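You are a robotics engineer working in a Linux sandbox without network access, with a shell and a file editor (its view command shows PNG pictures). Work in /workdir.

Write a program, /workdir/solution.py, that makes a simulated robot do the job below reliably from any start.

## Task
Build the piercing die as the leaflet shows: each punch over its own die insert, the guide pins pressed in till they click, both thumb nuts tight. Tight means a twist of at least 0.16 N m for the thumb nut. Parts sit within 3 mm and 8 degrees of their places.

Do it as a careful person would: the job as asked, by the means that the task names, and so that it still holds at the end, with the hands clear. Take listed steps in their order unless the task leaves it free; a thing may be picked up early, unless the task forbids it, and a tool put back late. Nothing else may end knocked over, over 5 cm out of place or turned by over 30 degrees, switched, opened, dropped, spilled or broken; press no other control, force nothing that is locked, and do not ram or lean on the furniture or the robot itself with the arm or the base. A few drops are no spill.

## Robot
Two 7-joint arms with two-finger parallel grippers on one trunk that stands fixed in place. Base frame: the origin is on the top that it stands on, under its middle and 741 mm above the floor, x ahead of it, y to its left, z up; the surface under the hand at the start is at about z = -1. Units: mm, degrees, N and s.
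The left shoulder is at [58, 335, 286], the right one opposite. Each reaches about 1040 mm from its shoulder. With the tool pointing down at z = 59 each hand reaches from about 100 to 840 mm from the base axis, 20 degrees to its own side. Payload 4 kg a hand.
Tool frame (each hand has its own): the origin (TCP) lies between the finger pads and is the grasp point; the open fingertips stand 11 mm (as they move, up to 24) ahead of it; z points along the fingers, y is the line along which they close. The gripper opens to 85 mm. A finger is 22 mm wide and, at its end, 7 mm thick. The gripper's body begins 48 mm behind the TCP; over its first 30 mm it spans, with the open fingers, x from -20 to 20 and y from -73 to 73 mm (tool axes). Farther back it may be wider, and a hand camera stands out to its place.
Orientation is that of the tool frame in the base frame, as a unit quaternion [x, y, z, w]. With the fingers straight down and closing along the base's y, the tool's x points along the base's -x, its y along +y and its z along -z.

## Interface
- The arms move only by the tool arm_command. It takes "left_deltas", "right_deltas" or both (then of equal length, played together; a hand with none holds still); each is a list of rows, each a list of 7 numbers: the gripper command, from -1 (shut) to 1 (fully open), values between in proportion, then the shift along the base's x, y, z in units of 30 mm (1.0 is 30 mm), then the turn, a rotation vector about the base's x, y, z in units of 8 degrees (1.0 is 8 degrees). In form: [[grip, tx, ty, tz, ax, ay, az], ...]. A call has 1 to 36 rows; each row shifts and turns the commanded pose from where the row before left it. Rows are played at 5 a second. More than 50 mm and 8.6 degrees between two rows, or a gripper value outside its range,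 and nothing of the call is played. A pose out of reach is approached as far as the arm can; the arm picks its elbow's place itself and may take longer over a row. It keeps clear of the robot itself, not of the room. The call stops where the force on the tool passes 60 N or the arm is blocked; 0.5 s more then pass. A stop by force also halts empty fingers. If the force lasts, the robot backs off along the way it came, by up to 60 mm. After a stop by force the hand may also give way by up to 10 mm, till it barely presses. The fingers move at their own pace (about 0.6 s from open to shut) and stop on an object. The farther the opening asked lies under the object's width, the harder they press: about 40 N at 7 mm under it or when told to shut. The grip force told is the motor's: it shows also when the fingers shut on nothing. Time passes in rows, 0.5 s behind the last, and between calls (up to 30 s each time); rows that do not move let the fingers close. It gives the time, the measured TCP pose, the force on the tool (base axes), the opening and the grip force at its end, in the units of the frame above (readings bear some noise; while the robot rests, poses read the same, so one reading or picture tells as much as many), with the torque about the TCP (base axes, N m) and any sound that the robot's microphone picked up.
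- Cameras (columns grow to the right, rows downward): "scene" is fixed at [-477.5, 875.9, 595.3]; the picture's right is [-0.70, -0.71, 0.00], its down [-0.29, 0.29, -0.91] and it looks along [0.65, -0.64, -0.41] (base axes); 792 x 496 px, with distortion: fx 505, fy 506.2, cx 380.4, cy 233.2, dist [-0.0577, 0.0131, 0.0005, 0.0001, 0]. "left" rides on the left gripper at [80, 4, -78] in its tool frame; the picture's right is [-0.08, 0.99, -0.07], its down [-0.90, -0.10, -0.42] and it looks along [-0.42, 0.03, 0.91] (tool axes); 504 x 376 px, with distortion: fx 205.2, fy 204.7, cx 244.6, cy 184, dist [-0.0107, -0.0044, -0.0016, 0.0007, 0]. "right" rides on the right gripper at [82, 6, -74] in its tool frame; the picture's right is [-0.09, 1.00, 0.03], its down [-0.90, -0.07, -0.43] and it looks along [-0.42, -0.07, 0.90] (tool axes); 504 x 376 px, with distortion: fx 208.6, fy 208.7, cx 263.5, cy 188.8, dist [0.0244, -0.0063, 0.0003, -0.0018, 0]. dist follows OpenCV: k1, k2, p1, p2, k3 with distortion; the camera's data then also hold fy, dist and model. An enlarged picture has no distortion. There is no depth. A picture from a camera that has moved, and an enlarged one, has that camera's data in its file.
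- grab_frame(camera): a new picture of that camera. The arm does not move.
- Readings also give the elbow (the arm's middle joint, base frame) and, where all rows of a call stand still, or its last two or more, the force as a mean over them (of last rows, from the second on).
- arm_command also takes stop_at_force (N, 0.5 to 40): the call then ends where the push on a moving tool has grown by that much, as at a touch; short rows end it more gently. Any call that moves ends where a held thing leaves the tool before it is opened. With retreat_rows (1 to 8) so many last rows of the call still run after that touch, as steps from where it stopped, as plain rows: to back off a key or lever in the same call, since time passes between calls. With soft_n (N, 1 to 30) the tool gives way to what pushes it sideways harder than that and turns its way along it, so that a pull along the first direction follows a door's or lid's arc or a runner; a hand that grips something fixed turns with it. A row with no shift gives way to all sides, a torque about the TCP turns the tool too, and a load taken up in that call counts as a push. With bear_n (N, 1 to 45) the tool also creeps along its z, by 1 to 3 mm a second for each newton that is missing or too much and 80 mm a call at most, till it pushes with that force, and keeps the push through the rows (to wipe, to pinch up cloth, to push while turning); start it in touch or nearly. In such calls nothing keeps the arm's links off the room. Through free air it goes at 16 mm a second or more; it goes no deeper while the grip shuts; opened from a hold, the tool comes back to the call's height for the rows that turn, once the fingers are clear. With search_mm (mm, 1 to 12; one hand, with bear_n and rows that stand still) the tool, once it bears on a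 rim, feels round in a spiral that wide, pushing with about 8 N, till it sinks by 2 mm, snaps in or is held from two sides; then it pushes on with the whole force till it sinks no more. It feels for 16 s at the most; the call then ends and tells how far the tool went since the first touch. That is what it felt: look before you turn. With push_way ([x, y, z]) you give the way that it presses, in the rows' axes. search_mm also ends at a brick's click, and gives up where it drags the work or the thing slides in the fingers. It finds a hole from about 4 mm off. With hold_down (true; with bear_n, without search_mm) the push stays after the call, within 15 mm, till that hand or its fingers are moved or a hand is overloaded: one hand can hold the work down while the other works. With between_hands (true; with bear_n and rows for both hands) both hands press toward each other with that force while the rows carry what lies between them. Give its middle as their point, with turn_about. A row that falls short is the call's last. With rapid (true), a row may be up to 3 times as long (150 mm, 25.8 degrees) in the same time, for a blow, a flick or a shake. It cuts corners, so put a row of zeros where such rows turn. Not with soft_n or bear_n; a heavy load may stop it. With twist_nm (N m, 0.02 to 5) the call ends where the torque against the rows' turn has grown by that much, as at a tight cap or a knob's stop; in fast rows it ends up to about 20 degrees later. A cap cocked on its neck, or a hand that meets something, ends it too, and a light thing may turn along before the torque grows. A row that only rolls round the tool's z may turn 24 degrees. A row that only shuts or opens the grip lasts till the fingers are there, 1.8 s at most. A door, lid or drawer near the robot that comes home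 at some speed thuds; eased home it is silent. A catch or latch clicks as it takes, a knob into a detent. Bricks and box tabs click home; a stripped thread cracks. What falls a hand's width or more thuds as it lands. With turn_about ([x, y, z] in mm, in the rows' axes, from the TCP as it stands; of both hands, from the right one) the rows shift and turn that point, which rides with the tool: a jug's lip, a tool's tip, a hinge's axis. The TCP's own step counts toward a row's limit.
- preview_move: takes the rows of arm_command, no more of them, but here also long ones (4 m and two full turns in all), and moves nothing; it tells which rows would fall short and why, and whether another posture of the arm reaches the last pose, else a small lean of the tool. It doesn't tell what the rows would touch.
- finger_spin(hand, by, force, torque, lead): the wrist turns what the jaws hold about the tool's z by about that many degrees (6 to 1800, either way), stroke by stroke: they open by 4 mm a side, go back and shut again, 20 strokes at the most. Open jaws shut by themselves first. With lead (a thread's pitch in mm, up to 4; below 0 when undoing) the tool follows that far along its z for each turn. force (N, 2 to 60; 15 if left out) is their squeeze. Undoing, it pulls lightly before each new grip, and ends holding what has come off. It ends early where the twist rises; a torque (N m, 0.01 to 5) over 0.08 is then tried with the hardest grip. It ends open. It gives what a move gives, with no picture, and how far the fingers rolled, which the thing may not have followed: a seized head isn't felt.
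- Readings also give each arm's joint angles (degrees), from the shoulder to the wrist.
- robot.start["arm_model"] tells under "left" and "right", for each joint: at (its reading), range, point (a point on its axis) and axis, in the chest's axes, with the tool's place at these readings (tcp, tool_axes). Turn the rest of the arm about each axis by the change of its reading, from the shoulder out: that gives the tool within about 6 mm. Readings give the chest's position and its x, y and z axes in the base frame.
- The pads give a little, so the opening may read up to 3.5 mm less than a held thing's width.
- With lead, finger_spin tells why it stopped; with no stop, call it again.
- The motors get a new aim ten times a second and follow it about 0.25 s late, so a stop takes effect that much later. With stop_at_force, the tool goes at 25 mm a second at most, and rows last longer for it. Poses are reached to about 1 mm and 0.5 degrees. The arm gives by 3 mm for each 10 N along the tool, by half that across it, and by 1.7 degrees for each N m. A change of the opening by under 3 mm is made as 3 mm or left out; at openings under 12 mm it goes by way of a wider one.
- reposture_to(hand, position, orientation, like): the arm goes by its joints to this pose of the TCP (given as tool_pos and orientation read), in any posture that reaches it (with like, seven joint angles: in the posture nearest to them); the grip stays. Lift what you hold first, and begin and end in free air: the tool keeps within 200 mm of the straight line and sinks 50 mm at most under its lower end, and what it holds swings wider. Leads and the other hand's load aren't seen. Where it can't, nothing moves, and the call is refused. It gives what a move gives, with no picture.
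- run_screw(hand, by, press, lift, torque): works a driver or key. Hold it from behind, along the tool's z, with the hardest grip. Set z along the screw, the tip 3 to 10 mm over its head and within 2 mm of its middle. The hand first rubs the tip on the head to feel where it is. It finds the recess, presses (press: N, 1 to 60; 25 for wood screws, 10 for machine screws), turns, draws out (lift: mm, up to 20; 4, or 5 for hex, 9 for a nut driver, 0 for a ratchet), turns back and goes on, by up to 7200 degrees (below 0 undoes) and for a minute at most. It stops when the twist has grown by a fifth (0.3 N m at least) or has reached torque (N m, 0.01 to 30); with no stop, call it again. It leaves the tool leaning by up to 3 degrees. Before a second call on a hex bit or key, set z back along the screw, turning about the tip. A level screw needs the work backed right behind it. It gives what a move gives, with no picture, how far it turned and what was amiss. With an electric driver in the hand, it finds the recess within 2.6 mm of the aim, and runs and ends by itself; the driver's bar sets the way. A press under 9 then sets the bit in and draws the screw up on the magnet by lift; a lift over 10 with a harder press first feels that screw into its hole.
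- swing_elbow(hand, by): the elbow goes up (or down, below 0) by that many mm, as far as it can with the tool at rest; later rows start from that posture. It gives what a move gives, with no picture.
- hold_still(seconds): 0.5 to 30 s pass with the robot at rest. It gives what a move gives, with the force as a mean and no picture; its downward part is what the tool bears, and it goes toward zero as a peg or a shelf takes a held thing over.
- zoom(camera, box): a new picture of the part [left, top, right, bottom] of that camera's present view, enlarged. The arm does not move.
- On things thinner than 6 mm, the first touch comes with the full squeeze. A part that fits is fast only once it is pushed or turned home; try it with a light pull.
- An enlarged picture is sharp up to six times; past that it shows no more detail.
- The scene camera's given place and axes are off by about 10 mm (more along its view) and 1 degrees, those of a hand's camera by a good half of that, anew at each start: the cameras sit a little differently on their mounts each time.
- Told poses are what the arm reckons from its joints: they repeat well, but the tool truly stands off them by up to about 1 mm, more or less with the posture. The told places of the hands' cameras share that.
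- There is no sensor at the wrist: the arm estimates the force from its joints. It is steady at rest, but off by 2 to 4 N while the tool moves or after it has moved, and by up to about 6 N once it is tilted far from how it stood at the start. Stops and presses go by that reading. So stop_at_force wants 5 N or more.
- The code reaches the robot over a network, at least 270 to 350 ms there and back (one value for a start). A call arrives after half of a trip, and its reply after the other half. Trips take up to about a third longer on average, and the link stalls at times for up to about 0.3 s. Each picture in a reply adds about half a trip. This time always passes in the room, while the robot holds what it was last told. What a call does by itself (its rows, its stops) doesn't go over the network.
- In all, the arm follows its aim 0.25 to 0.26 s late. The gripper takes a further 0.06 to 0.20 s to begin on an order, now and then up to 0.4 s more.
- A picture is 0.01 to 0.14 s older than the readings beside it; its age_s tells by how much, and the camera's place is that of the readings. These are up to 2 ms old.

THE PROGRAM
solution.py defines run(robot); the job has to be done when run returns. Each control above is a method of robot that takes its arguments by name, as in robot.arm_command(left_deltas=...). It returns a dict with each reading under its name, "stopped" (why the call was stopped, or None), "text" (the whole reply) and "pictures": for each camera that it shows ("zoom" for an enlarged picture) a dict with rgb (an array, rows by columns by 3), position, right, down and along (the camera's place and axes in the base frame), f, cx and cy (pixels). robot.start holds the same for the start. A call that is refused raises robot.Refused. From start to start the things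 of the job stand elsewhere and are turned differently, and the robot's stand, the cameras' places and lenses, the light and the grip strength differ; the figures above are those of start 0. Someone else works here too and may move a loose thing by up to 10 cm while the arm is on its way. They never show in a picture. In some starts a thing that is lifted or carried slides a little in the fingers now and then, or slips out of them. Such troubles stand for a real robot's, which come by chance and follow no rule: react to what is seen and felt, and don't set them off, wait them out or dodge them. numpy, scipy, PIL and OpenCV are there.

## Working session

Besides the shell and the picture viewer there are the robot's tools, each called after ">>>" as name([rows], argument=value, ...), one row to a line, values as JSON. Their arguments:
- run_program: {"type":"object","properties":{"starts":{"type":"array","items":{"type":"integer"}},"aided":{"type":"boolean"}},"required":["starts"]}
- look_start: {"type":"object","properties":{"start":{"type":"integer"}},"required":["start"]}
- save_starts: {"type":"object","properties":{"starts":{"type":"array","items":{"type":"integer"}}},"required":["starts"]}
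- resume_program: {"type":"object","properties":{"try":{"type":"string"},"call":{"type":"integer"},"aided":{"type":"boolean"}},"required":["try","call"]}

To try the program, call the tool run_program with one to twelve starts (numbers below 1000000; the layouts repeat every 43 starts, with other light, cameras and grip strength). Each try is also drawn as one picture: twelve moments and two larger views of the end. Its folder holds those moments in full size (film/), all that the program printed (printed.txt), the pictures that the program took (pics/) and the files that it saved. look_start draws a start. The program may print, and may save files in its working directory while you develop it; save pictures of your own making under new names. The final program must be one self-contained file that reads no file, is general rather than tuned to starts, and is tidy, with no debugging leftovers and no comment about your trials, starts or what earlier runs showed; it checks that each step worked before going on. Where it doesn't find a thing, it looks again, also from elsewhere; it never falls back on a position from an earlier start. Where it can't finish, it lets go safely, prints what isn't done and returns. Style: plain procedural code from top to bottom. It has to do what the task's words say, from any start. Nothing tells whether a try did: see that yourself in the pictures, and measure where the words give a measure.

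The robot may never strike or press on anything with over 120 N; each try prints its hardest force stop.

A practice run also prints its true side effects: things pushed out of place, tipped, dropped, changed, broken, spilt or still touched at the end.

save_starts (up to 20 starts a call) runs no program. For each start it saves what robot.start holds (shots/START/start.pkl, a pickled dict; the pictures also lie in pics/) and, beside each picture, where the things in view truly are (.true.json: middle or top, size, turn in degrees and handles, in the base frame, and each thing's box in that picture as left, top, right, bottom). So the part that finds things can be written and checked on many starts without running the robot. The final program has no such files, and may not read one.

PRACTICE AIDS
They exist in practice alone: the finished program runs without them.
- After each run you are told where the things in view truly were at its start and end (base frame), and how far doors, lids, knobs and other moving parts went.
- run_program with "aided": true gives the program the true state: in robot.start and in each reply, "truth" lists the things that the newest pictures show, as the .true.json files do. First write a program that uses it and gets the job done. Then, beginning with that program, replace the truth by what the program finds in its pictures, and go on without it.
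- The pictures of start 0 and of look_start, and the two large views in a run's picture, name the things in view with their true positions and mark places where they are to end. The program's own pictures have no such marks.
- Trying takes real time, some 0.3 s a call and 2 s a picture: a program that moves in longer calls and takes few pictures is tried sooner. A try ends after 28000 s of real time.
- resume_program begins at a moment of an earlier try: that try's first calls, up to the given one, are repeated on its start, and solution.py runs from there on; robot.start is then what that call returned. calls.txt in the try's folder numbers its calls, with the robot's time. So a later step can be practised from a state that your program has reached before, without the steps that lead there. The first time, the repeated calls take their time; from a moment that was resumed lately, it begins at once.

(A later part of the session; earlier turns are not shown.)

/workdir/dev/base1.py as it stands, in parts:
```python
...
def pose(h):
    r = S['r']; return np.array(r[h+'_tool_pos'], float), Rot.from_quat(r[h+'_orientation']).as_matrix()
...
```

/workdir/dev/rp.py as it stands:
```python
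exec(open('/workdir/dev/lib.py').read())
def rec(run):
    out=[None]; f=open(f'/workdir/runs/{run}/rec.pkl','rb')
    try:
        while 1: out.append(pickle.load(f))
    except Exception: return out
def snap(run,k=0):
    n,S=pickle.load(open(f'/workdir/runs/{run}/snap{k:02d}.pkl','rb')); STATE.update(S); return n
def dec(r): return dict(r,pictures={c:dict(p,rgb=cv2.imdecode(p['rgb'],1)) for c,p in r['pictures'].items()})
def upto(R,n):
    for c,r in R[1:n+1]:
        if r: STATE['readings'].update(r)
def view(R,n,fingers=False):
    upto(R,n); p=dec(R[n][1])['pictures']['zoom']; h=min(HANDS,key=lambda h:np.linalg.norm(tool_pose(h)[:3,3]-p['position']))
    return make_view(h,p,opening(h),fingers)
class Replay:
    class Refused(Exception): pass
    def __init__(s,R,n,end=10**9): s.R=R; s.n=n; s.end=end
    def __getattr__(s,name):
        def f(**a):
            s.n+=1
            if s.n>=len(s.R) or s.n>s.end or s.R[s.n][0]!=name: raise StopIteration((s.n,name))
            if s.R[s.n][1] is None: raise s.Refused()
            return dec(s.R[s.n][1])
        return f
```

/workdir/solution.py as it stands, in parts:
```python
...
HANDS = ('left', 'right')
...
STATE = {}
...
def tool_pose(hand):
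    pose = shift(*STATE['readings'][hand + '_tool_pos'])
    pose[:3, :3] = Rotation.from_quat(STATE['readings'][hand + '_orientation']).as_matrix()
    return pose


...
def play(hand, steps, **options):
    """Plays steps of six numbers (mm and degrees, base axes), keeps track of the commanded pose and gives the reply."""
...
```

>>> run_program(starts=[1,3,9,12,15,18], aided=true)

```text
start 1: the program ran to its end; ended at 618 s after 382 calls; force stops 0; side effects: none; picture: runs/012_start1/film.png
truly, at the start (base frame, mm): die shoe middle [276.0, -94.0, 49.0], turned 98.0 degrees; small round die insert middle [174.0, 268.0, 5.0], turned 30.0 degrees; small round piercing punch middle [151.0, 152.0, 21.0], turned -4.0 degrees; square die insert middle [260.0, 265.0, 17.0], turned 100.0 degrees; square piercing punch middle [312.0, 192.0, 33.0], turned -88.0 degrees; large round die insert middle [307.0, 296.0, 17.0], turned 66.0 degrees; large round piercing punch middle [302.0, 142.0, 21.0], turned -178.0 degrees; pillar spacer middle [189.0, 364.0, 14.0], turned -68.0 degrees; urethane spring middle [467.0, 183.0, 19.0], turned -44.0 degrees; pillar collar middle [218.0, -281.0, 1.0], turned 171.0 degrees; pillar spacer middle [254.0, 150.0, 8.0], turned 180.0 degrees; urethane spring middle [553.0, 232.0, 7.0], turned -80.0 degrees; pillar collar middle [275.0, -393.0, 13.0], turned -150.0 degrees; stripper plate middle [452.0, -443.0, 18.0], turned 82.0 degrees; punch holder plate middle [533.0, -437.0, 19.0], turned -108.0 degrees; backing plate middle [361.0, -431.0, 18.0], turned 81.0 degrees
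truly, at the end (base frame, mm): die shoe middle [276.0, -94.0, 49.0], turned 98.0 degrees; small round die insert middle [282.0, -133.0, 15.0], turned 23.0 degrees; small round piercing punch middle [151.0, 152.0, 21.0], turned -4.0 degrees; square die insert middle [276.0, -94.0, 15.0], turned 98.0 degrees; square piercing punch middle [312.0, 192.0, 33.0], turned -88.0 degrees; large round die insert middle [270.0, -54.0, 15.0], turned 55.0 degrees; large round piercing punch middle [302.0, 142.0, 21.0], turned -178.0 degrees; pillar spacer middle [189.0, 364.0, 14.0], turned -68.0 degrees; urethane spring middle [467.0, 183.0, 19.0], turned -44.0 degrees; pillar collar middle [218.0, -281.0, 1.0], turned 171.0 degrees; pillar spacer middle [254.0, 150.0, 8.0], turned 180.0 degrees; urethane spring middle [553.0, 232.0, 7.0], turned -80.0 degrees; pillar collar middle [275.0, -393.0, 13.0], turned -150.0 degrees; stripper plate middle [452.0, -443.0, 18.0], turned 82.0 degrees; punch holder plate middle [533.0, -437.0, 19.0], turned -108.0 degrees; backing plate middle [361.0, -431.0, 18.0], turned 81.0 degrees
Stopped: the guide pin would not go into its place. Not fitted: guide pin, guide pin, spacer, spacer, stripper plate, spring, spring, holder plate, small punch, square punch, large punch, collar, collar, backing plate, thumb nut, thumb nut

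start 3: the program ran to its end; ended at 636 s after 370 calls; force stops 0; side effects: none; picture: runs/012_start3/film.png
truly, at the start (base frame, mm): die shoe middle [269.0, -54.0, 48.0], turned 170.0 degrees; small round piercing punch middle [128.0, 186.0, 19.0], turned -114.0 degrees; square die insert middle [257.0, 327.0, 16.0], turned -106.0 degrees; square piercing punch middle [244.0, 183.0, 19.0], turned 14.0 degrees; large round die insert middle [233.0, -311.0, 16.0], turned 55.0 degrees; large round piercing punch middle [361.0, 214.0, 31.0], turned 0.0 degrees; pillar spacer middle [359.0, 349.0, 13.0], turned 128.0 degrees; urethane spring middle [189.0, 340.0, 17.0], turned -166.0 degrees; pillar collar middle [94.0, -258.0, -1.0], turned 163.0 degrees; pillar spacer middle [172.0, 179.0, 6.0], turned 112.0 degrees; urethane spring middle [443.0, 335.0, 17.0], turned -82.0 degrees; pillar collar middle [201.0, -402.0, -1.0], turned -14.0 degrees; stripper plate middle [319.0, -365.0, 17.0], turned 102.0 degrees; punch holder plate middle [471.0, -413.0, 18.0], turned 77.0 degrees; backing plate middle [414.0, -371.0, 17.0], turned 84.0 degrees; guide pin middle [295.0, 389.0, 12.0], turned -147.0 degrees
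truly, at the end (base frame, mm): die shoe middle [269.0, -54.0, 48.0], turned 170.0 degrees; small round die insert middle [307.0, -61.0, 15.0], turned -60.0 degrees; small round piercing punch middle [128.0, 186.0, 19.0], turned -114.0 degrees; square die insert middle [269.0, -54.0, 14.0], turned 170.0 degrees; square piercing punch middle [244.0, 183.0, 19.0], turned 14.0 degrees; large round die insert middle [230.0, -47.0, 14.0], turned 77.0 degrees; large round piercing punch middle [361.0, 214.0, 31.0], turned 0.0 degrees; pillar spacer middle [359.0, 349.0, 13.0], turned 128.0 degrees; urethane spring middle [189.0, 340.0, 17.0], turned -166.0 degrees; pillar collar middle [94.0, -258.0, -1.0], turned 163.0 degrees; pillar spacer middle [172.0, 179.0, 6.0], turned 112.0 degrees; urethane spring middle [443.0, 335.0, 17.0], turned -82.0 degrees; pillar collar middle [201.0, -402.0, -1.0], turned -14.0 degrees; stripper plate middle [319.0, -365.0, 17.0], turned 102.0 degrees; punch holder plate middle [471.0, -413.0, 18.0], turned 77.0 degrees; backing plate middle [414.0, -371.0, 17.0], turned 84.0 degrees
Stopped: the guide pin would not go into its place. Not fitted: guide pin, spacer, spacer, stripper plate, spring, spring, holder plate, small punch, square punch, large punch, collar, collar, backing plate, thumb nut, thumb nut

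start 9: the program ran to its end; ended at 781 s after 424 calls; force stops 1, the hardest at 60 N; side effects: none; picture: runs/012_start9/film.png
truly, at the start (base frame, mm): die shoe middle [377.0, 58.0, 46.0], turned 0.0 degrees; small round die insert middle [326.0, 365.0, 14.0], turned 43.0 degrees; small round piercing punch middle [251.0, 380.0, 29.0], turned -166.0 degrees; square die insert middle [303.0, 433.0, 14.0], turned 140.0 degrees; square piercing punch middle [383.0, 308.0, 29.0], turned 136.0 degrees; large round die insert middle [405.0, 183.0, 2.0], turned 71.0 degrees; large round piercing punch middle [317.0, 192.0, 17.0], turned 140.0 degrees; pillar spacer middle [228.0, 446.0, -1.0], turned -117.0 degrees; urethane spring middle [451.0, 293.0, 15.0], turned 1.0 degrees; pillar spacer middle [176.0, 270.0, -1.0], turned 7.0 degrees; urethane spring middle [356.0, 422.0, 15.0], turned -128.0 degrees; pillar collar middle [211.0, -218.0, -3.0], turned 71.0 degrees; stripper plate middle [428.0, -364.0, 15.0], turned -97.0 degrees; punch holder plate middle [335.0, -360.0, 16.0], turned 82.0 degrees; backing plate middle [260.0, -391.0, 15.0], turned -91.0 degrees; guide pin middle [433.0, 424.0, 10.0], turned -106.0 degrees
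truly, at the end (base frame, mm): die shoe middle [378.0, 59.0, 46.0], turned 0.0 degrees; small round die insert middle [339.0, 58.0, 12.0], turned -7.0 degrees; small round piercing punch middle [251.0, 380.0, 29.0], turned -166.0 degrees; square die insert middle [378.0, 59.0, 12.0], turned 1.0 degrees; square piercing punch middle [383.0, 308.0, 29.0], turned 136.0 degrees; large round die insert middle [418.0, 60.0, 12.0], turned 162.0 degrees; large round piercing punch middle [317.0, 192.0, 17.0], turned 140.0 degrees; pillar spacer middle [228.0, 446.0, -1.0], turned -117.0 degrees; urethane spring middle [451.0, 293.0, 15.0], turned 1.0 degrees; pillar spacer middle [176.0, 270.0, -1.0], turned 7.0 degrees; urethane spring middle [356.0, 422.0, 15.0], turned -128.0 degrees; pillar collar middle [211.0, -218.0, -3.0], turned 71.0 degrees; stripper plate middle [428.0, -364.0, 15.0], turned -97.0 degrees; punch holder plate middle [335.0, -360.0, 16.0], turned 82.0 degrees; backing plate middle [260.0, -391.0, 15.0], turned -91.0 degrees; guide pin middle [417.0, 17.0, 16.0], turned 117.0 degrees
Stopped: the spacer would not go into its place. Not fitted: spacer, spacer, stripper plate, spring, spring, holder plate, small punch, square punch, large punch, collar, collar, backing plate, thumb nut, thumb nut

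start 12: the program ran to its end; ended at 2021 s after 1033 calls; force stops 1, the hardest at 60 N; side effects: none; picture: runs/012_start12/film.png
truly, at the start (base frame, mm): die shoe middle [299.0, -169.0, 47.0], turned -157.0 degrees; small round die insert middle [206.0, 316.0, 3.0], turned 102.0 degrees; small round piercing punch middle [235.0, 113.0, 18.0], turned 152.0 degrees; square die insert middle [301.0, 333.0, 15.0], turned 16.0 degrees; square piercing punch middle [322.0, 131.0, 30.0], turned -1.0 degrees; large round die insert middle [188.0, -426.0, 15.0], turned -142.0 degrees; large round piercing punch middle [379.0, 95.0, 18.0], turned -32.0 degrees; pillar spacer middle [196.0, 197.0, 0.0], turned 111.0 degrees; urethane spring middle [171.0, -358.0, 16.0], turned 3.0 degrees; pillar spacer middle [471.0, 319.0, 12.0], turned 167.0 degrees; urethane spring middle [494.0, 231.0, 16.0], turned 122.0 degrees; pillar collar middle [313.0, 236.0, 10.0], turned 117.0 degrees; stripper plate middle [413.0, -477.0, 16.0], turned 61.0 degrees; punch holder plate middle [320.0, -462.0, 17.0], turned 74.0 degrees; backing plate middle [245.0, -436.0, 16.0], turned -104.0 degrees; guide pin middle [559.0, 305.0, 11.0], turned 156.0 degrees
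truly, at the end (base frame, mm): die shoe middle [299.0, -169.0, 47.0], turned -157.0 degrees; small round die insert middle [335.0, -154.0, 13.0], turned 70.0 degrees; small round piercing punch middle [235.0, 113.0, 18.0], turned 152.0 degrees; square die insert middle [299.0, -170.0, 13.0], turned -67.0 degrees; square piercing punch middle [322.0, 131.0, 30.0], turned -1.0 degrees; large round die insert middle [262.0, -185.0, 13.0], turned 161.0 degrees; large round piercing punch middle [379.0, 95.0, 18.0], turned -32.0 degrees; pillar spacer middle [370.0, -139.0, 22.0], turned 150.0 degrees; urethane spring middle [371.0, -139.0, 50.0], turned -74.0 degrees; pillar spacer middle [227.0, -200.0, 22.0], turned 43.0 degrees; urethane spring middle [227.0, -200.0, 50.0], turned 117.0 degrees; pillar collar middle [313.0, 236.0, 10.0], turned 117.0 degrees; stripper plate middle [299.0, -169.0, 34.0], turned -157.0 degrees; punch holder plate middle [322.0, -462.0, 17.0], turned 74.0 degrees; backing plate middle [245.0, -436.0, 16.0], turned -104.0 degrees; guide pin middle [247.0, -146.0, 17.0], turned 54.0 degrees
Stopped: the holder plate would not go into its place. Not fitted: holder plate, small punch, square punch, large punch, collar, collar, backing plate, thumb nut, thumb nut

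start 15: the program ran to its end; ended at 556 s after 310 calls; force stops 0; side effects: none; picture: runs/012_start15/film.png
truly, at the start (base frame, mm): die shoe middle [340.0, -196.0, 50.0], turned -13.0 degrees; small round die insert middle [174.0, 191.0, 6.0], turned 91.0 degrees; small round piercing punch middle [362.0, 98.0, 34.0], turned 25.0 degrees; square die insert middle [260.0, 204.0, 18.0], turned -109.0 degrees; square piercing punch middle [223.0, 174.0, 34.0], turned 163.0 degrees; large round die insert middle [324.0, -581.0, 18.0], turned 50.0 degrees; large round piercing punch middle [285.0, 14.0, 5.0], turned 26.0 degrees; pillar spacer middle [486.0, 165.0, 15.0], turned 150.0 degrees; urethane spring middle [244.0, 43.0, 20.0], turned -167.0 degrees; pillar spacer middle [316.0, 147.0, 15.0], turned -152.0 degrees; urethane spring middle [526.0, 75.0, 20.0], turned -17.0 degrees; pillar collar middle [240.0, -437.0, 1.0], turned -132.0 degrees; stripper plate middle [394.0, -547.0, 19.0], turned 93.0 degrees; punch holder plate middle [524.0, -502.0, 20.0], turned 93.0 degrees; backing plate middle [460.0, -526.0, 19.0], turned 96.0 degrees; guide pin middle [481.0, 221.0, 14.0], turned -135.0 degrees
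truly, at the end (base frame, mm): die shoe middle [340.0, -196.0, 50.0], turned -13.0 degrees; small round die insert middle [302.0, -188.0, 16.0], turned 124.0 degrees; small round piercing punch middle [362.0, 98.0, 34.0], turned 25.0 degrees; square die insert middle [341.0, -196.0, 16.0], turned 167.0 degrees; square piercing punch middle [223.0, 174.0, 34.0], turned 163.0 degrees; large round die insert middle [380.0, -205.0, 16.0], turned 55.0 degrees; large round piercing punch middle [285.0, 14.0, 5.0], turned 26.0 degrees; pillar spacer middle [486.0, 165.0, 15.0], turned 150.0 degrees; urethane spring middle [244.0, 43.0, 20.0], turned -167.0 degrees; pillar collar middle [130.0, -474.0, 1.0], turned -110.0 degrees; pillar spacer middle [316.0, 147.0, 15.0], turned -152.0 degrees; urethane spring middle [526.0, 75.0, 20.0], turned -17.0 degrees; pillar collar middle [240.0, -437.0, 1.0], turned -132.0 degrees; stripper plate middle [394.0, -547.0, 19.0], turned 93.0 degrees; punch holder plate middle [524.0, -502.0, 20.0], turned 93.0 degrees; backing plate middle [460.0, -526.0, 19.0], turned 96.0 degrees
Stopped: the guide pin would not go into its place. Not fitted: guide pin, guide pin, spacer, spacer, stripper plate, spring, spring, holder plate, small punch, square punch, large punch, collar, collar, backing plate, thumb nut, thumb nut

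start 18: the program ran to its end; ended at 436 s after 263 calls; force stops 0; side effects: none; picture: runs/012_start18/film.png
truly, at the start (base frame, mm): die shoe middle [242.0, 82.0, 52.0], turned 160.0 degrees; small round die insert middle [156.0, 349.0, 20.0], turned 81.0 degrees; small round piercing punch middle [175.0, 405.0, 36.0], turned 15.0 degrees; square die insert middle [277.0, 250.0, 8.0], turned 179.0 degrees; square piercing punch middle [217.0, 410.0, 36.0], turned 60.0 degrees; large round die insert middle [340.0, 397.0, 20.0], turned 30.0 degrees; large round piercing punch middle [346.0, 324.0, 36.0], turned -92.0 degrees; pillar spacer middle [194.0, 253.0, 9.0], turned -43.0 degrees; urethane spring middle [427.0, 524.0, 22.0], turned -159.0 degrees; pillar collar middle [174.0, -267.0, 4.0], turned 157.0 degrees; pillar spacer middle [89.0, 421.0, 5.0], turned 30.0 degrees; urethane spring middle [472.0, 332.0, 22.0], turned -60.0 degrees; stripper plate middle [478.0, -307.0, 21.0], turned -82.0 degrees; punch holder plate middle [405.0, -295.0, 22.0], turned 96.0 degrees; backing plate middle [334.0, -326.0, 21.0], turned -92.0 degrees; guide pin middle [396.0, 476.0, 16.0], turned 27.0 degrees
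truly, at the end (base frame, mm): die shoe middle [242.0, 82.0, 52.0], turned 160.0 degrees; small round piercing punch middle [175.0, 405.0, 36.0], turned 15.0 degrees; square die insert middle [242.0, 82.0, 19.0], turned 70.0 degrees; square piercing punch middle [217.0, 410.0, 36.0], turned 60.0 degrees; large round die insert middle [310.0, 138.0, 8.0], turned 37.0 degrees; large round piercing punch middle [332.0, 355.0, 19.0], turned -179.0 degrees; pillar spacer middle [194.0, 253.0, 9.0], turned -43.0 degrees; urethane spring middle [427.0, 524.0, 22.0], turned -159.0 degrees; pillar collar middle [174.0, -267.0, 4.0], turned 157.0 degrees; pillar spacer middle [89.0, 421.0, 5.0], turned 30.0 degrees; urethane spring middle [472.0, 332.0, 22.0], turned -60.0 degrees; pillar collar middle [110.0, -163.0, 4.0], turned 12.0 degrees; stripper plate middle [478.0, -307.0, 21.0], turned -82.0 degrees; punch holder plate middle [405.0, -295.0, 22.0], turned 96.0 degrees; backing plate middle [334.0, -326.0, 21.0], turned -92.0 degrees; guide pin middle [399.0, 475.0, 16.0], turned -20.0 degrees
Stopped: the large insert cannot be gripped where it is. Not fitted: large insert, guide pin, guide pin, spacer, spacer, stripper plate, spring, spring, holder plate, small punch, square punch, large punch, collar, collar, backing plate, thumb nut, thumb nut
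```

```bash
cd /workdir; cat > dev/lg.sh <<'E'
#!/bin/bash
# lg.sh run_start from to
awk -v a=${2:-0} -v b=${3:-99999} '$1+0>=a && $1+0<=b && $1 ~ /^[0-9]/ {$2=""; print}' /workdir/runs/$1/log.txt | sed -E "s/np.float64//g; s/array//g; s/stopped in row [0-9]+ \((left|right) hand\): //; s/the force on the tool changed by as much.*/TOUCH/; s/; the commanded pose.*//; s/the (left|right) tool went since the first touch/went/; s/'stop_at_force': /saf/; s/, / /g; s/ +/ /g; s/locate_shoe \((v[0-9]+)\) \(.*\) ->/shoe \1/; s/ t0.0//g; s/ M -?[0-9.]+ w/ w/; s/it sank and bears.*/SANK/; s/recheck <[^>]*>/recheck/" | grep -v "travel .* True\|> pick_up\|< lower\|> lower\|< press\|> line_up\|< line_up -> True\|< do_step" | cut -c1-${W:-170}
E
for s in 1 3 9 12 15 18; do echo == $s; grep -n "> do_step" runs/012_start$s/log.txt | awk '{printf "%s ",$2}'; echo; done; dev/lg.sh 012_start1 145 182; dev/lg.sh 012_start1 | tail -22
```

```text
== 1
145 185 227 264 
== 3
145 187 265 305 350 
== 9
145 185 228 254 294 412 
== 12
145 187 228 269 563 609 636 663 690 714 739 
== 15
145 188 227 252 
== 18
145 183 223 
145 find_fixture parts board (v36 v44 v52 v60) (370 255.5 5.9) (150 180) range(-30 31 3) -> <parts board [350.8 290.2 4.1 h4.6] m0.76/7795>
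145 find_fixture plate board (v36 v44 v52 v60) (370 -444.5 5.9) (150 180) range(-30 31 3) -> <plate board [431.9 -443.8 4.9 h4.5] m0.57/11045>
145 find_fixture leaflet (v36 v44 v52 v60) (520 -94.5 0.9) (110 180) arr -> <leaflet [525.2 -35.5 1.1 t60.2 h5.1] m0.87/1810>
145 find_parts (v36 v44 v52 v60) (small insert square insert large insert guide pin) (20 -814.5) (680 565.5) -> () missing []
145 < explore -> None cpu32
145 > do_step (small insert (-39 0 -1) 0)
145 > fit_part <small insert [176.5 267.7 4.9 h-0.2] m0.56/466> (small insert (-39 0 -1) 0) fn
149 recheck (v149) -> True <small insert [172.8 267.8 5.0 h-0.2] m0.92/171>
151 . arm {saf8} [173.2 267.2 31.8] F [0.1 -1.1 -0.3] w 34.3
152 recheck (v149 v152) -> True <small insert [172.8 267.7 5.1 h74.7] m0.92/342>
155 < pick_up -> <plan right c7.7 w22 gap12 grip[0.0 -0.0 27.1 t180.0 h-0.0] target[281.8 -133.1 14.9 h68.5]>
156 . arm {} [172.7 267.8 188.7] F [-1.2 -0.4 -1.6] w 21.9 right hand out of reach approached as far as the arm can: row 4 (row 4: the arm would meet the other arm; short
159 check_grip right -> True <small insert [0.7 0.1 26.9 t179.9 h0.0] m0.98/106>
160 shoe v160 True <shoe [275.2 -94.3 16.5 h98.6] m0.83/919>
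162 check_grip right -> True <small insert [0.3 -0.3 26.6 t179.9 h-0.0] m0.95/106>
163 shoe v163 True <shoe [275.2 -94.1 16.8 h98.6] m0.83/825>
165 . arm {saf9} [281.0 -133.2 48.8] F [-0.2 -1.6 1.4] w 21.9 TOUCH
166 . arm {saf9} [281.0 -133.2 48.3] F [0.0 -1.6 0.1] w 21.9 TOUCH
169 shoe v169 True <shoe [275.4 -94.4 16.4 h98.6] m0.79/1097>
170 seen_in_place (small insert (-39 0 -1) 0) 6.0 -> <small insert [-38.9 0.0 5.3 t0.6 h0.0] m0.96/141> TRUE [ 1. -1. 7.] t0
170 > press <small insert [-38.9 0.0 5.3 t0.6 h0.0] m0.96/141> 35
175 shoe v175 True <shoe [277.0 -94.7 15.7 h98.3] m0.75/1293>
178 . arm {saf7} [282.9 -134.3 57.5] F [0.5 -0.1 -0.6] w 0.0 TOUCH
179 . arm {saf7} [283.0 -134.3 57.4] F [1.5 -0.8 -0.5] w 0.0 TOUCH
180 . arm {'bear_n': 17.5} [282.6 -134.5 53.9] F [-2.9 4.2 18.1] w 0.0
181 . arm {'bear_n': 35} [282.4 -134.6 51.2] F [-6.1 9.6 34.3] w 0.0
377 < fit_part -> False
377 > fit_part <guide pin [324.4 -126.8 22.5 t2.5 h98.4] m1.02/118> (guide pin (-39 -42 3) 0) fn
378 travel left [324.7 -127.9 89.8 t177.5 h-75.2] -> False
378 < pick_up -> None
378 < fit_part -> False
378 > fit_part <guide pin [324.4 -126.8 22.5 t2.5 h98.4] m1.02/118> (guide pin (-39 -42 3) 0) fn
379 travel left [324.7 -127.9 89.8 t177.5 h-75.2] -> False
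379 < pick_up -> None
379 < fit_part -> False
379 > fit_part <guide pin [324.4 -126.8 22.5 t2.5 h98.4] m1.02/118> (guide pin (-39 -42 3) 0) fn
380 travel left [324.7 -127.9 89.8 t177.5 h-75.2] -> False
380 < pick_up -> None
380 < fit_part -> False
380 > fit_part <guide pin [324.4 -126.8 22.5 t2.5 h98.4] m1.02/118> (guide pin (-39 -42 3) 0) fn
381 travel left [324.7 -127.9 89.8 t177.5 h-75.2] -> False
381 < pick_up -> None
381 < fit_part -> False
381 > fit_part <guide pin [324.4 -126.8 22.5 t2.5 h98.4] m1.02/118> (guide pin (-39 -42 3) 0) fn
382 travel left [324.7 -127.9 89.8 t177.5 h-75.2] -> False
382 < pick_up -> None
382 < fit_part -> False
382 END cpu 48 MB 210 built 3
```

```bash
cd /workdir; W=150 dev/lg.sh 012_start1 264 376 | grep -v "shoe v\|recheck.*True" | cut -c1-150| head -64; grep -h "out of reach" runs/012_start*/log.txt | sed -E 's/.*row [0-9]+: //' | cut -c1-45 | sort | uniq -c; python - <<'E'
exec(open('/workdir/dev/rp.py').read())
R=rec('012_start1')
for n in (156,378): print([l for l in R[n][1]['text'].split('\n') if 'reach' in l or 'pos' in l or 'angles' in l or 'stop' in l])
E
```

```text
264 seen_in_place (large insert (40 0 -1) 0) 7.3 -> <large insert [40.0 -0.1 -1.1 t0.5 h0.0] m0.97/103> TRUE [0. 0. 0.] t0
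264 < fit_part -> True cpu1
264 > do_step (guide pin (-39 -42 3) 0)
264 > set_aside <guide pin [392.3 177.0 13.6 t92.4 h-78.5] m0.66/472> fn
264 access_to_spot <guide pin [392.3 177.0 13.6 t92.4 h-78.5] m0.66/472> fn -> fn cpu4
271 . arm {saf8} [386.4 182.9 30.6] F [0.4 -2.6 0.8] w 26.4
275 < pick_up -> <plan right c20.5 w14 gap12 grip[-7.3 -0.0 20.0 t90.0 h-0.0] target[420.0 -20.0 1.4 t90.0 h64.7]>
275 > put_down right [420.0 -20.0 1.4 t90.0 h64.7]
279 check_grip right -> True <guide pin [-7.8 -0.3 18.4 t90.2 h-0.0] m1.04/78>
281 . arm {saf6} [417.4 -12.5 20.1] F [-0.7 -1.5 4.8] w 13.6
283 < put_down -> None
283 < set_aside -> True cpu5
283 > fit_part <guide pin [420.2 -19.9 1.7 t90.0 h34.4] m1.04/78> (guide pin (-39 -42 3) 0) fn
290 . arm {saf8} [415.9 2.5 20.0] F [-1.8 0.8 -2.4] w 26.4
294 < pick_up -> <plan right c17.1 w14 gap12 grip[-2.0 -0.0 27.8 t142.0 h-0.0] target[322.8 -127.1 25.5 h38.1]>
298 check_grip right -> True <guide pin [-4.1 -0.1 28.9 t138.3 h-0.0] m0.96/100>
301 check_grip right -> True <guide pin [-4.1 -0.2 28.9 t138.3 h-0.0] m0.96/100>
304 . arm {saf9} [340.6 -113.3 45.8] F [-1.5 -2.6 7.1] w 13.6
308 seen_in_place (guide pin (-39 -42 3) 0) 7.6 -> <guide pin [-38.9 -42.0 10.5 t0.2 h0.0] m0.77/145> TRUE
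308 > press <guide pin [-38.9 -42.0 10.5 t0.2 h0.0] m0.77/145> 35
314 . arm {saf7} [322.9 -126.3 64.2] F [-0.4 -1.2 0.6] w 0.0 TOUCH
315 . arm {saf7} [322.9 -126.1 64.3] F [-0.4 -1.1 0.2] w 0.0 TOUCH
316 . arm {'bear_n': 17.5} [323.8 -125.2 63.0] F [-2.4 -2.6 17.6] w 0.0
317 . arm {'bear_n': 35} [323.7 -125.1 62.9] F [-5.2 -4.6 35.0] w 0.0
321 seen_in_place (guide pin (-39 -42 3) 0) 7.6 -> <guide pin [-38.8 -41.9 8.6 t1.8 h-0.0] m1.12/118> TRUE
321 > press <guide pin [-38.8 -41.9 8.6 t1.8 h-0.0] m1.12/118> 45
322 travel right [322.0 -126.0 104.2 t180.0 h45.0] -> False
324 seen_in_place (guide pin (-39 -42 3) 0) 7.6 -> <guide pin [-38.7 -41.8 8.7 t1.8 h-0.0] m1.11/118> TRUE
324 > press <guide pin [-38.7 -41.8 8.7 t1.8 h-0.0] m1.11/118> 45
325 travel right [322.2 -126.0 104.3 t180.0 h45.0] -> False
327 seen_in_place (guide pin (-39 -42 3) 0) 7.6 -> <guide pin [-38.8 -41.9 8.7 t1.7 h-0.0] m1.12/120> TRUE
327 < fit_part -> False cpu1
327 > fit_part <guide pin [322.5 -126.2 25.1 t1.7 h98.6] m1.12/120> (guide pin (-39 -42 3) 0) fn
340 . arm {saf8} [323.8 -126.7 49.6] F [-0.6 -0.1 -0.4] w 26.4
344 < pick_up -> <plan left c1.7 w14 gap12 grip[0.0 -0.0 25.3 t180.0 h-0.0] target[322.6 -126.4 19.4 h-82.0]>
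346 check_grip left -> True <guide pin [-0.6 -0.2 26.3 t178.3 h-0.0] m0.99/70>
349 check_grip left -> True <guide pin [-0.8 -0.2 26.2 t178.3 h-0.0] m0.99/70>
352 . arm {saf9} [324.3 -128.9 50.9] F [-0.1 -1.4 0.3] w 13.6 TOUCH
353 . arm {saf9} [324.4 -129.0 50.9] F [-0.2 -1.0 1.6] w 13.6 TOUCH
357 seen_in_place (guide pin (-39 -42 3) 0) 5.5 -> <guide pin [-39.0 -41.9 7.4 t2.1 h0.0] m1.03/118> TRUE
357 > press <guide pin [-39.0 -41.9 7.4 t2.1 h0.0] m1.03/118> 35
362 . arm {saf7} [324.7 -128.1 63.6] F [-1.5 -0.7 0.5] w 0.0 TOUCH
363 . arm {saf7} [324.6 -128.2 63.6] F [-0.5 -0.9 0.1] w 0.0 TOUCH
364 . arm {'bear_n': 17.5} [325.2 -128.4 63.2] F [-2.1 2.6 17.1] w 0.0
365 . arm {'bear_n': 35} [326.3 -129.0 62.8] F [-4.0 8.1 34.9] w 0.0
369 seen_in_place (guide pin (-39 -42 3) 0) 5.5 -> <guide pin [-39.0 -42.0 7.3 t2.4 h-0.0] m1.03/118> TRUE
369 > press <guide pin [-39.0 -42.0 7.3 t2.4 h-0.0] m1.03/118> 45
370 travel left [324.7 -127.1 102.0 t180.0 h-75.0] -> False
372 seen_in_place (guide pin (-39 -42 3) 0) 5.5 -> <guide pin [-39.0 -42.1 7.3 t2.6 h-0.0] m1.02/118> TRUE
372 > press <guide pin [-39.0 -42.1 7.3 t2.6 h-0.0] m1.02/118> 45
373 travel left [324.5 -127.4 101.8 t180.0 h-75.0] -> False
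375 seen_in_place (guide pin (-39 -42 3) 0) 5.5 -> <guide pin [-39.0 -42.1 7.3 t2.6 h-0.0] m1.02/118> TRUE
375 < fit_part -> False cpu1
375 > fit_part <guide pin [324.4 -126.8 22.5 t2.5 h98.4] m1.02/118> (guide pin (-39 -42 3) 0) fn
376 travel left [324.7 -127.9 89.8 t177.5 h-75.2] -> False
376 < pick_up -> None
376 < fit_part -> False
376 > fit_part <guide pin [324.4 -126.8 22.5 t2.5 h98.4] m1.02/118> (guide pin (-39 -42 3) 0) fn
      1 the arm would meet the other arm; short by 19
      7 the arm would meet the other arm; short by 22
      1 the arm would meet the other arm; short by 23
      1 the arm would meet the other arm; short by 34
      1 the arm would meet the other arm; short by 9.
['left_tool_pos: [235.5, 633.2, 330.0]', 'left_joint angles: [-58.5, 5.9, 1.8, 96.0, -0.2, 78.4, 0.4]', 'right_tool_pos: [172.7, 267.8, 188.7]', 'right_joint angles: [78.7, 46.4, -1.2, 58.0, 1.0, 75.7, -4.9]', 'right hand out of reach, approached as far as the arm can: row 4 (row 4: the arm would meet the other arm; short by 34.0 mm and 0.0 degrees)', 'chest position: [-0.0, 0.0, 285.7]']
['left_tool_pos: [323.1, -126.1, 69.8]', 'left_joint angles: [59.4, 45.4, -1.2, 84.8, 1.5, 52.3, 14.0]', 'right_tool_pos: [235.0, -633.0, 330.0]', 'right_joint angles: [-57.0, 5.7, 3.7, 96.2, -0.5, 78.1, 0.6]', 'chest position: [-0.0, 0.0, 285.7]']
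```

```bash
cd /workdir; for s in 3 9 12 15; do echo == $s; W=200 dev/lg.sh 012_start$s | awk '/> do_step/{p=($0~/guide pin/)} p' | grep "bear_n\|seen_in_place\|saf9\|saf7\|ound\|click" | sed -E 's/seen_in_place \(guide pin \([-0-9 ]*\) 0\)/seen/; s/guide pin//; s/. arm //; s/ TRUE.*//' | awk '/saf7/{if(s7)next; s7=1; print; next} {s7=0; print}' | head -24| cut -c1-130; done
```

```text
== 3
333 {saf9} [327.6 -10.1 46.7] F [-1.6 0.9 7.2] w 13.5
337 seen 7.7 -> < [-38.8 -42.2 10.6 t1.3 h0.0] m0.93/144>
344 {saf7} [314.3 -20.2 61.9] F [1.0 1.2 6.8] w 0.0
345 {'bear_n': 17.5} [314.6 -19.9 59.6] F [-0.8 -1.8 16.8] w 0.0
346 {'bear_n': 35} [314.6 -20.4 54.5] F [-3.8 -6.0 34.2] w 0.0 heard: snap
350 seen 7.7 -> < [-39.0 -42.0 3.3 t0.7 h0.0] m1.08/115>
== 9
276 {saf9} [355.1 11.8 44.4] F [-1.6 -3.2 8.1] w 13.9
277 {'bear_n': 10 'search_mm': 1.5} [355.2 11.8 41.3] F [1.3 -4.7 8.5] w 13.9 went: [0.1 0.2 -3.0]
278 {saf9} [355.0 11.7 41.4] F [0.7 -4.6 8.2] w 13.9
282 seen 5.3 -> < [-39.0 -42.0 7.8 t0.5 h0.0] m1.06/124>
288 {saf7} [339.0 15.1 56.9] F [-2.9 -0.7 5.4] w 0.0
289 {'bear_n': 17.5} [339.1 14.9 56.8] F [-4.2 0.8 18.0] w 0.0
290 {'bear_n': 35} [338.3 15.6 52.4] F [-3.2 -0.1 2.8] w 0.0 heard: snap the force on the tool passed its limit at 60 N (the readi
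294 seen 5.3 -> < [-39.1 -42.1 3.9 t0.2 h-0.0] m1.04/118>
315 {saf9} [406.6 -1.3 36.5] F [-0.6 0.3 2.0] w 13.9 TOUCH
316 {saf9} [406.6 -1.3 36.4] F [-0.2 0.1 1.9] w 13.9 TOUCH
317 {'bear_n': 10 'search_mm': 1.5} [406.8 -1.6 36.2] F [3.4 -1.2 7.5] w 13.9 went: [0.1 -0.2 -0.1]
318 {saf9} [406.8 -1.3 36.4] F [1.1 -1.3 2.7] w 13.9 TOUCH
319 {saf9} [406.7 -1.3 36.4] F [1.6 -1.5 3.5] w 13.9 TOUCH
320 {'bear_n': 10 'search_mm': 3} [397.6 -4.3 36.3] F [-1.6 -1.7 4.8] w 13.6 went: [-8.9 -2.8 0.1]
321 {saf9} [397.7 -3.6 36.4] F [-1.0 -2.6 2.3] w 13.6 TOUCH
322 {saf9} [398.7 -2.8 36.1] F [2.2 -2.6 0.4] w 13.6 TOUCH
323 {saf9} [398.4 -2.8 36.3] F [-0.3 -2.5 2.6] w 13.6 TOUCH
396 {saf9} [421.4 2.0 45.2] F [-0.8 -1.2 4.1] w 13.6
400 seen 7.8 -> < [38.9 -42.0 10.5 t0.5 h-0.0] m0.98/144>
406 {saf7} [416.9 17.5 59.6] F [0.9 -2.3 4.2] w 0.0
407 {'bear_n': 17.5} [416.7 17.0 52.3] F [-0.5 -1.8 11.6] w 0.0 heard: snap
408 {'bear_n': 35} [416.7 17.1 52.2] F [-6.6 -8.1 35.1] w 0.0
412 seen 7.8 -> < [39.0 -42.0 3.6 t0.6 h-0.0] m1.05/61>
== 12
308 REFUSED reposture_to it found no way there; nothing moved
318 {saf9} [333.0 -104.0 43.1] F [1.3 3.4 2.2] w 14.0 TOUCH
319 {saf9} [333.3 -104.1 40.0] F [1.6 2.9 1.7] w 14.0 TOUCH
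320 {saf9} [333.3 -104.2 39.7] F [1.3 2.6 3.1] w 14.0 TOUCH
321 {'bear_n': 10 'search_mm': 1.5} [333.2 -103.7 37.6] F [0.0 2.3 12.2] w 13.6 went: [0.0 0.4 -2.0]
322 {saf9} [333.4 -103.8 37.6] F [-0.5 3.7 18.2] w 13.6
323 {'bear_n': 10 'search_mm': 3} [332.4 -102.5 38.3] F [3.3 -0.3 10.6] w 13.6 went: [-1.2 1.4 0.7]
324 {saf9} [332.6 -102.5 38.1] F [2.5 1.8 18.7] w 13.6
330 REFUSED reposture_to it found no way there; nothing moved
359 REFUSED reposture_to it found no way there; nothing moved
382 {saf9} [327.2 -97.2 43.6] F [1.3 1.5 3.7] w 14.0 TOUCH
383 {saf9} [326.8 -97.7 43.9] F [1.3 1.4 3.9] w 14.0 TOUCH
384 {'bear_n': 10 'search_mm': 1.5} [325.8 -96.9 42.5] F [2.8 -0.2 9.8] w 14.0 went: [-1.2 0.9 -1.0]
385 {saf9} [325.9 -96.5 42.6] F [2.6 1.7 3.0] w 14.0 TOUCH
386 {saf9} [325.8 -95.6 42.8] F [2.7 2.7 3.7] w 14.0 TOUCH
387 {'bear_n': 10 'search_mm': 3} [326.3 -99.5 40.8] F [2.5 -0.1 10.0] w 13.6 went: [0.4 -3.5 -2.2]
388 {saf9} [326.1 -98.4 40.8] F [2.3 1.8 3.8] w 13.6 TOUCH
389 {saf9} [327.0 -98.4 40.7] F [2.9 2.1 2.6] w 13.6 TOUCH
391 REFUSED reposture_to it found no way there; nothing moved
414 REFUSED reposture_to it found no way there; nothing moved
424 {saf9} [331.4 -99.1 41.3] F [2.7 2.1 0.2] w 13.6 TOUCH
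425 {saf9} [331.5 -99.0 41.1] F [2.7 2.6 1.9] w 13.6 TOUCH
426 {'bear_n': 10 'search_mm': 1.5} [331.4 -99.1 39.7] F [3.5 1.1 8.8] w 13.6 went: [0.2 -0.1 -1.7]
427 {saf9} [331.2 -98.8 39.5] F [4.0 3.1 16.7] w 13.6
== 15
265 REFUSED reposture_to it found no way there; nothing moved
276 {saf9} [305.9 -215.1 47.0] F [-1.6 4.3 5.8] w 13.7
277 {'bear_n': 10 'search_mm': 1.5} [305.1 -215.1 43.8] F [-0.7 0.6 5.0] w 14.0 went: [-0.6 0.4 -3.3]
278 {saf9} [305.1 -215.1 43.8] F [0.2 2.1 7.0] w 14.0
282 seen 5.7 -> < [-38.9 -42.1 10.5 t2.2 h0.0] m1.08/115>
289 {saf7} [292.6 -229.4 62.3] F [-0.6 -0.4 0.9] w 0.0
290 {'bear_n': 17.5} [294.1 -230.5 61.9] F [-3.7 5.2 18.8] w 0.0
291 {'bear_n': 35} [294.3 -230.9 61.7] F [-5.7 10.4 34.3] w 0.0
295 seen 5.7 -> < [-39.1 -42.1 7.0 t1.4 h0.0] m0.96/118>
298 seen 5.7 -> < [-39.1 -42.1 6.9 t1.5 h0.0] m0.97/118>
301 seen 5.7 -> < [-39.1 -42.1 6.9 t1.5 h0.0] m1.00/118>
```

```bash
cd /workdir/dev; cat > exp2.py <<'E'
np.set_printoptions(precision=1,suppress=True,linewidth=170)
def show(tag,h,r): print(tag,r[h+'_tool_pos'],tool_pose(h)[:2,2]*57,'F',np.array(r.get(h+'_mean force',r[h+'_ft_force'])),r[h+'_ft_torque'],r.get('heard',''),(r['stopped'] or '')[20:70])
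def run(robot):
    STATE.update(robot=robot,readings=dict(robot.start),grip={h:0 for h in HANDS}); STATE['aim']={h:tool_pose(h) for h in HANDS}
    h=min(HANDS,key=lambda h:tool_pose(h)[2,3]); show('start',h,robot.start); F0=np.array(robot.start[h+'_ft_force']); A=tool_pose(h)[1,3]<-200
    for f in (10,16,22,28,34,40,45):
        if A: r=play(h,[np.zeros(6)]*6,bear_n=f,soft_n=2); show(f,h,r)
        else:
            r=play(h,[np.zeros(6)]*5,bear_n=f); show(f,h,r)
            if 'heard' in r: break
            d=(np.array(r[h+'_ft_force'])-F0)*(.15,.15,0)
            r=play(h,[np.r_[d,0,0,0]]+[np.zeros(6)]*4,bear_n=f); show('  eased',h,r)
        if 'heard' in r: break
E
cd ..; cat src/*.py dev/exp2.py > solution.py
```

```text
(no output)
```

>>> resume_program(try="012_start15", call=289)

```text
start 15: the program ran to its end; ended at 540 s after 3 calls; force stops 0; side effects: ds pin0 is still touched; picture: runs/013_start15/film.png
truly, at the start (base frame, mm): die shoe middle [340.0, -196.0, 50.0], turned -13.0 degrees; small round die insert middle [174.0, 191.0, 6.0], turned 91.0 degrees; small round piercing punch middle [362.0, 98.0, 34.0], turned 25.0 degrees; square die insert middle [260.0, 204.0, 18.0], turned -109.0 degrees; square piercing punch middle [223.0, 174.0, 34.0], turned 163.0 degrees; large round die insert middle [324.0, -581.0, 18.0], turned 50.0 degrees; large round piercing punch middle [285.0, 14.0, 5.0], turned 26.0 degrees; pillar spacer middle [486.0, 165.0, 15.0], turned 150.0 degrees; urethane spring middle [244.0, 43.0, 20.0], turned -167.0 degrees; pillar spacer middle [316.0, 147.0, 15.0], turned -152.0 degrees; urethane spring middle [526.0, 75.0, 20.0], turned -17.0 degrees; pillar collar middle [240.0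, -437.0, 1.0], turned -132.0 degrees; stripper plate middle [394.0, -547.0, 19.0], turned 93.0 degrees; punch holder plate middle [524.0, -502.0, 20.0], turned 93.0 degrees; backing plate middle [460.0, -526.0, 19.0], turned 96.0 degrees; guide pin middle [481.0, 221.0, 14.0], turned -135.0 degrees
truly, at the end (base frame, mm): die shoe middle [340.0, -196.0, 50.0], turned -13.0 degrees; small round die insert middle [302.0, -188.0, 16.0], turned 124.0 degrees; small round piercing punch middle [362.0, 98.0, 34.0], turned 25.0 degrees; square die insert middle [341.0, -196.0, 16.0], turned 167.0 degrees; square piercing punch middle [223.0, 174.0, 34.0], turned 163.0 degrees; large round die insert middle [380.0, -205.0, 16.0], turned 55.0 degrees; large round piercing punch middle [285.0, 14.0, 5.0], turned 26.0 degrees; pillar spacer middle [486.0, 165.0, 15.0], turned 150.0 degrees; urethane spring middle [244.0, 43.0, 20.0], turned -167.0 degrees; pillar collar middle [130.0, -474.0, 1.0], turned -110.0 degrees; pillar spacer middle [316.0, 147.0, 15.0], turned -152.0 degrees; urethane spring middle [526.0, 75.0, 20.0], turned -17.0 degrees; pillar collar middle [240.0, -437.0, 1.0], turned -132.0 degrees; stripper plate middle [394.0, -547.0, 19.0], turned 93.0 degrees; punch holder plate middle [524.0, -502.0, 20.0], turned 93.0 degrees; backing plate middle [460.0, -526.0, 19.0], turned 96.0 degrees
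start [294.0, -231.1, 61.8] [ 0.2 -0.1] F [-2.7  3.5 15.1] [0.32, 0.04, 0.04]  
10 [293.9, -230.6, 61.7] [ 0.1 -0.2] F [-2.   0.5 11. ] [0.22, 0.06, 0.0]  
16 [293.9, -230.6, 61.4] [ 0. -0.] F [-2.1  1.5 14.9] [0.13, 0.17, -0.04]  
22 [293.6, -229.6, 57.1] [-0.1  0.3] F [-1.6  2.2 18.6] [-0.02, 0.19, -0.08] snap
```

>>> resume_program(try="012_start1", call=315)

```text
start 1: the program ran to its end; ended at 547 s after 9 calls; force stops 0; side effects: ds pin1 is still touched; picture: runs/014_start1/film.png
truly, at the start (base frame, mm): die shoe middle [276.0, -94.0, 49.0], turned 98.0 degrees; small round die insert middle [174.0, 268.0, 5.0], turned 30.0 degrees; small round piercing punch middle [151.0, 152.0, 21.0], turned -4.0 degrees; square die insert middle [260.0, 265.0, 17.0], turned 100.0 degrees; square piercing punch middle [312.0, 192.0, 33.0], turned -88.0 degrees; large round die insert middle [307.0, 296.0, 17.0], turned 66.0 degrees; large round piercing punch middle [302.0, 142.0, 21.0], turned -178.0 degrees; pillar spacer middle [189.0, 364.0, 14.0], turned -68.0 degrees; urethane spring middle [467.0, 183.0, 19.0], turned -44.0 degrees; pillar collar middle [218.0, -281.0, 1.0], turned 171.0 degrees; pillar spacer middle [254.0, 150.0, 8.0], turned 180.0 degrees; urethane spring middle [553.0, 232.0, 7.0], turned -80.0 degrees; pillar collar middle [275.0, -393.0, 13.0], turned -150.0 degrees; stripper plate middle [452.0, -443.0, 18.0], turned 82.0 degrees; punch holder plate middle [533.0, -437.0, 19.0], turned -108.0 degrees; backing plate middle [361.0, -431.0, 18.0], turned 81.0 degrees
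truly, at the end (base frame, mm): die shoe middle [276.0, -94.0, 49.0], turned 98.0 degrees; small round die insert middle [282.0, -133.0, 15.0], turned 23.0 degrees; small round piercing punch middle [151.0, 152.0, 21.0], turned -4.0 degrees; square die insert middle [276.0, -94.0, 15.0], turned 98.0 degrees; square piercing punch middle [312.0, 192.0, 33.0], turned -88.0 degrees; large round die insert middle [270.0, -54.0, 15.0], turned 55.0 degrees; large round piercing punch middle [302.0, 142.0, 21.0], turned -178.0 degrees; pillar spacer middle [189.0, 364.0, 14.0], turned -68.0 degrees; urethane spring middle [467.0, 183.0, 19.0], turned -44.0 degrees; pillar collar middle [218.0, -281.0, 1.0], turned 171.0 degrees; pillar spacer middle [254.0, 150.0, 8.0], turned 180.0 degrees; urethane spring middle [553.0, 232.0, 7.0], turned -80.0 degrees; pillar collar middle [275.0, -393.0, 13.0], turned -150.0 degrees; stripper plate middle [452.0, -443.0, 18.0], turned 82.0 degrees; punch holder plate middle [533.0, -437.0, 19.0], turned -108.0 degrees; backing plate middle [361.0, -431.0, 18.0], turned 81.0 degrees
start [323.1, -126.1, 64.4] [0. 0.] F [-0.4 -1.1  0.2] [0.16, 0.0, -0.13]  ght hand): the force on the tool changed by as muc
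10 [323.7, -125.3, 63.6] [0.2 0.2] F [-1.3 -1.6  9.2] [0.17, -0.06, -0.09]  
  eased [323.6, -125.3, 63.6] [0.2 0.2] F [-1.2 -1.5  9.7] [0.17, -0.06, -0.1]  
16 [323.7, -125.1, 63.3] [0.2 0.2] F [-2.1 -2.2 15.6] [0.08, -0.02, -0.08]  
  eased [323.3, -125.7, 63.0] [0.2 0.2] F [-1.7 -1.8 15. ] [0.08, 0.03, -0.08]  
22 [323.2, -125.6, 62.9] [0.2 0.2] F [-2.7 -2.9 21.6] [0.06, 0.08, -0.08]  
  eased [323.1, -125.6, 62.9] [0.2 0.2] F [-2.9 -2.9 22.2] [0.06, 0.1, -0.05]  
28 [321.3, -126.8, 60.3] [0. 0.] F [-3.9 -3.5 25.7] [0.04, 0.24, -0.21]  
  eased [321.3, -126.8, 60.3] [0. 0.] F [-4.2 -4.  27.9] [0.05, 0.21, -0.2]  
34 [320.1, -128.1, 56.1] [0. 0.] F [-5.4 -5.2 30.4] [0.21, 0.28, -0.01] snap
```

```bash
cd /workdir; W=200 dev/lg.sh 012_start18 223 263 | grep -v "shoe v" | sed -E 's/large insert/LI/g; s/. arm //' | cut -c1-190 | head -40;  echo; W=200 dev/lg.sh 012_start12 269 563 | grep "pick_up\|check_grip\|seen_in\|snap\|False" | sed -E 's/guide pin//g; s/. arm //' | cut -c1-140 | head -32
```

```text
223 seen_in_place (square insert (0 0 -1) 0) 7.0 -> <square insert [-0.0 0.0 -0.1 t0.6 h-0.6] m0.90/198> TRUE [0. 0. 1.] t1
223 < fit_part -> True
223 > do_step (LI (40 0 -1) 0)
223 > fit_part <LI [339.4 397.0 19.5 h0.3] m0.79/933> (LI (40 0 -1) 0) fn
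229 recheck (v229) -> True <LI [339.4 397.4 20.7 t0.1 h0.3] m0.90/228>
231 {saf8} [343.4 398.8 46.1] F [-0.2 0.7 1.9] w 42.3
232 recheck (v229 v232) -> True <LI [339.4 397.4 20.9 t0.1 h20.2] m0.93/453>
235 < pick_up -> <plan left c7.9 w30 gap12 grip[1.1 -0.0 26.5 t168.0 h-0.0] target[204.0 95.3 21.1 h-49.6]>
237 . rep {} [344.5 281.5 176.7] F [-0.5 0.8 2.4] w 0.0 heard: thud stopped (left hand): the held thing left the tool
237 travel left [206.9 91.8 80.5 t167.9 h-49.6] -> False
237 < line_up -> False
239 < fit_part -> False
239 > seek LI
263 locate_shoe (v241 v249 v257) -> True <shoe [242.2 81.2 19.1 h160.4] m0.80/2678>
263 find_parts (v241 v249 v257) (LI large punch) (160.1 61.7) (520.1 501.7) -> () missing []
263 < seek -> None cpu3
263 > set_aside <LI [310.4 137.4 7.8 t180.0 h-179.7] m0.77/844> fn
263 access_to_spot <LI [310.4 137.4 7.8 t180.0 h-179.7] m0.77/844> fn -> None cpu15
263 < set_aside -> False cpu15
263 END cpu 50 MB 214 built 2

269 seen_in_place (large insert (40 0 -1) 0) 5.9 -> <large insert [40.0 0.1 -1.0 t0.5 h-0.0] m0.96/172> TRUE [ 0. 0. -0.] t0
287 < pick_up -> <plan left c32.4 w14 gap12 grip[-10.6 -0.0 20.1 t75.0 h-180.0] target[180.0 0.0 -1.4 t90.0 h-25.3]>
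291 check_grip left -> True < [-10.9 -0.1 20.6 t75.4 h180.0] m0.95/97>
307 < pick_up -> <plan left c22.5 w14 gap12 grip[0.7 -0.0 26.5 t128.0 h-0.0] target[318.6 -115.2 23.1 h-142.9]>
312 check_grip left -> True < [2.2 0.2 21.5 t128.5 h0.0] m1.04/58>
315 check_grip left -> True < [2.5 0.4 21.5 t128.4 h0.0] m1.05/58>
326 travel left [333.5 -103.5 63.6 t128.4 h-142.6] -> False
326 < line_up -> False
328 travel left [333.5 -103.5 63.6 t128.4 h-142.6] -> False
328 < line_up -> False
332 travel left [190.1 1.9 58.5 t141.6 h25.3] -> False
333 travel left [190.1 1.9 31.5 t141.6 h25.3] -> False
337 < fit_part -> False
344 < pick_up -> None
344 < fit_part -> False
350 < pick_up -> None
350 < fit_part -> False
358 < pick_up -> <plan left c15.7 w14 gap12 grip[-2.3 -0.0 26.5 t128.0 h-0.0] target[318.6 -114.3 23.2 h-127.7]>
363 check_grip left -> True < [-0.4 0.3 25.2 t128.4 h0.0] m1.01/64>
365 travel left [330.4 -99.5 48.9 t128.4 h-127.6] -> False
365 < line_up -> False
368 check_grip left -> True < [-0.2 -0.3 25.2 t128.4 h-0.0] m1.05/66>
371 check_grip left -> True < [2.4 0.2 22.0 t128.1 h0.0] m0.98/61>
373 travel left [329.9 -100.0 44.8 t128.1 h-127.6] -> False
373 < line_up -> False
376 check_grip left -> True < [2.7 0.2 22.0 t128.1 h0.0] m1.01/58>
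379 check_grip left -> True < [2.5 0.5 22.0 t128.1 h0.0] m1.01/60>
395 check_grip left -> True < [1.3 0.0 20.1 t110.6 h0.1] m0.96/63>
402 < fit_part -> False cpu1
413 < pick_up -> <plan left c15.5 w14 gap12 grip[-2.3 -0.0 26.5 t128.0 h-0.0] target[318.2 -114.5 23.3 h-127.6]>
418 check_grip left -> True < [1.7 0.5 23.7 t127.8 h0.0] m1.06/57>
421 check_grip left -> True < [2.1 0.4 23.7 t127.8 h0.0] m1.01/57>
```

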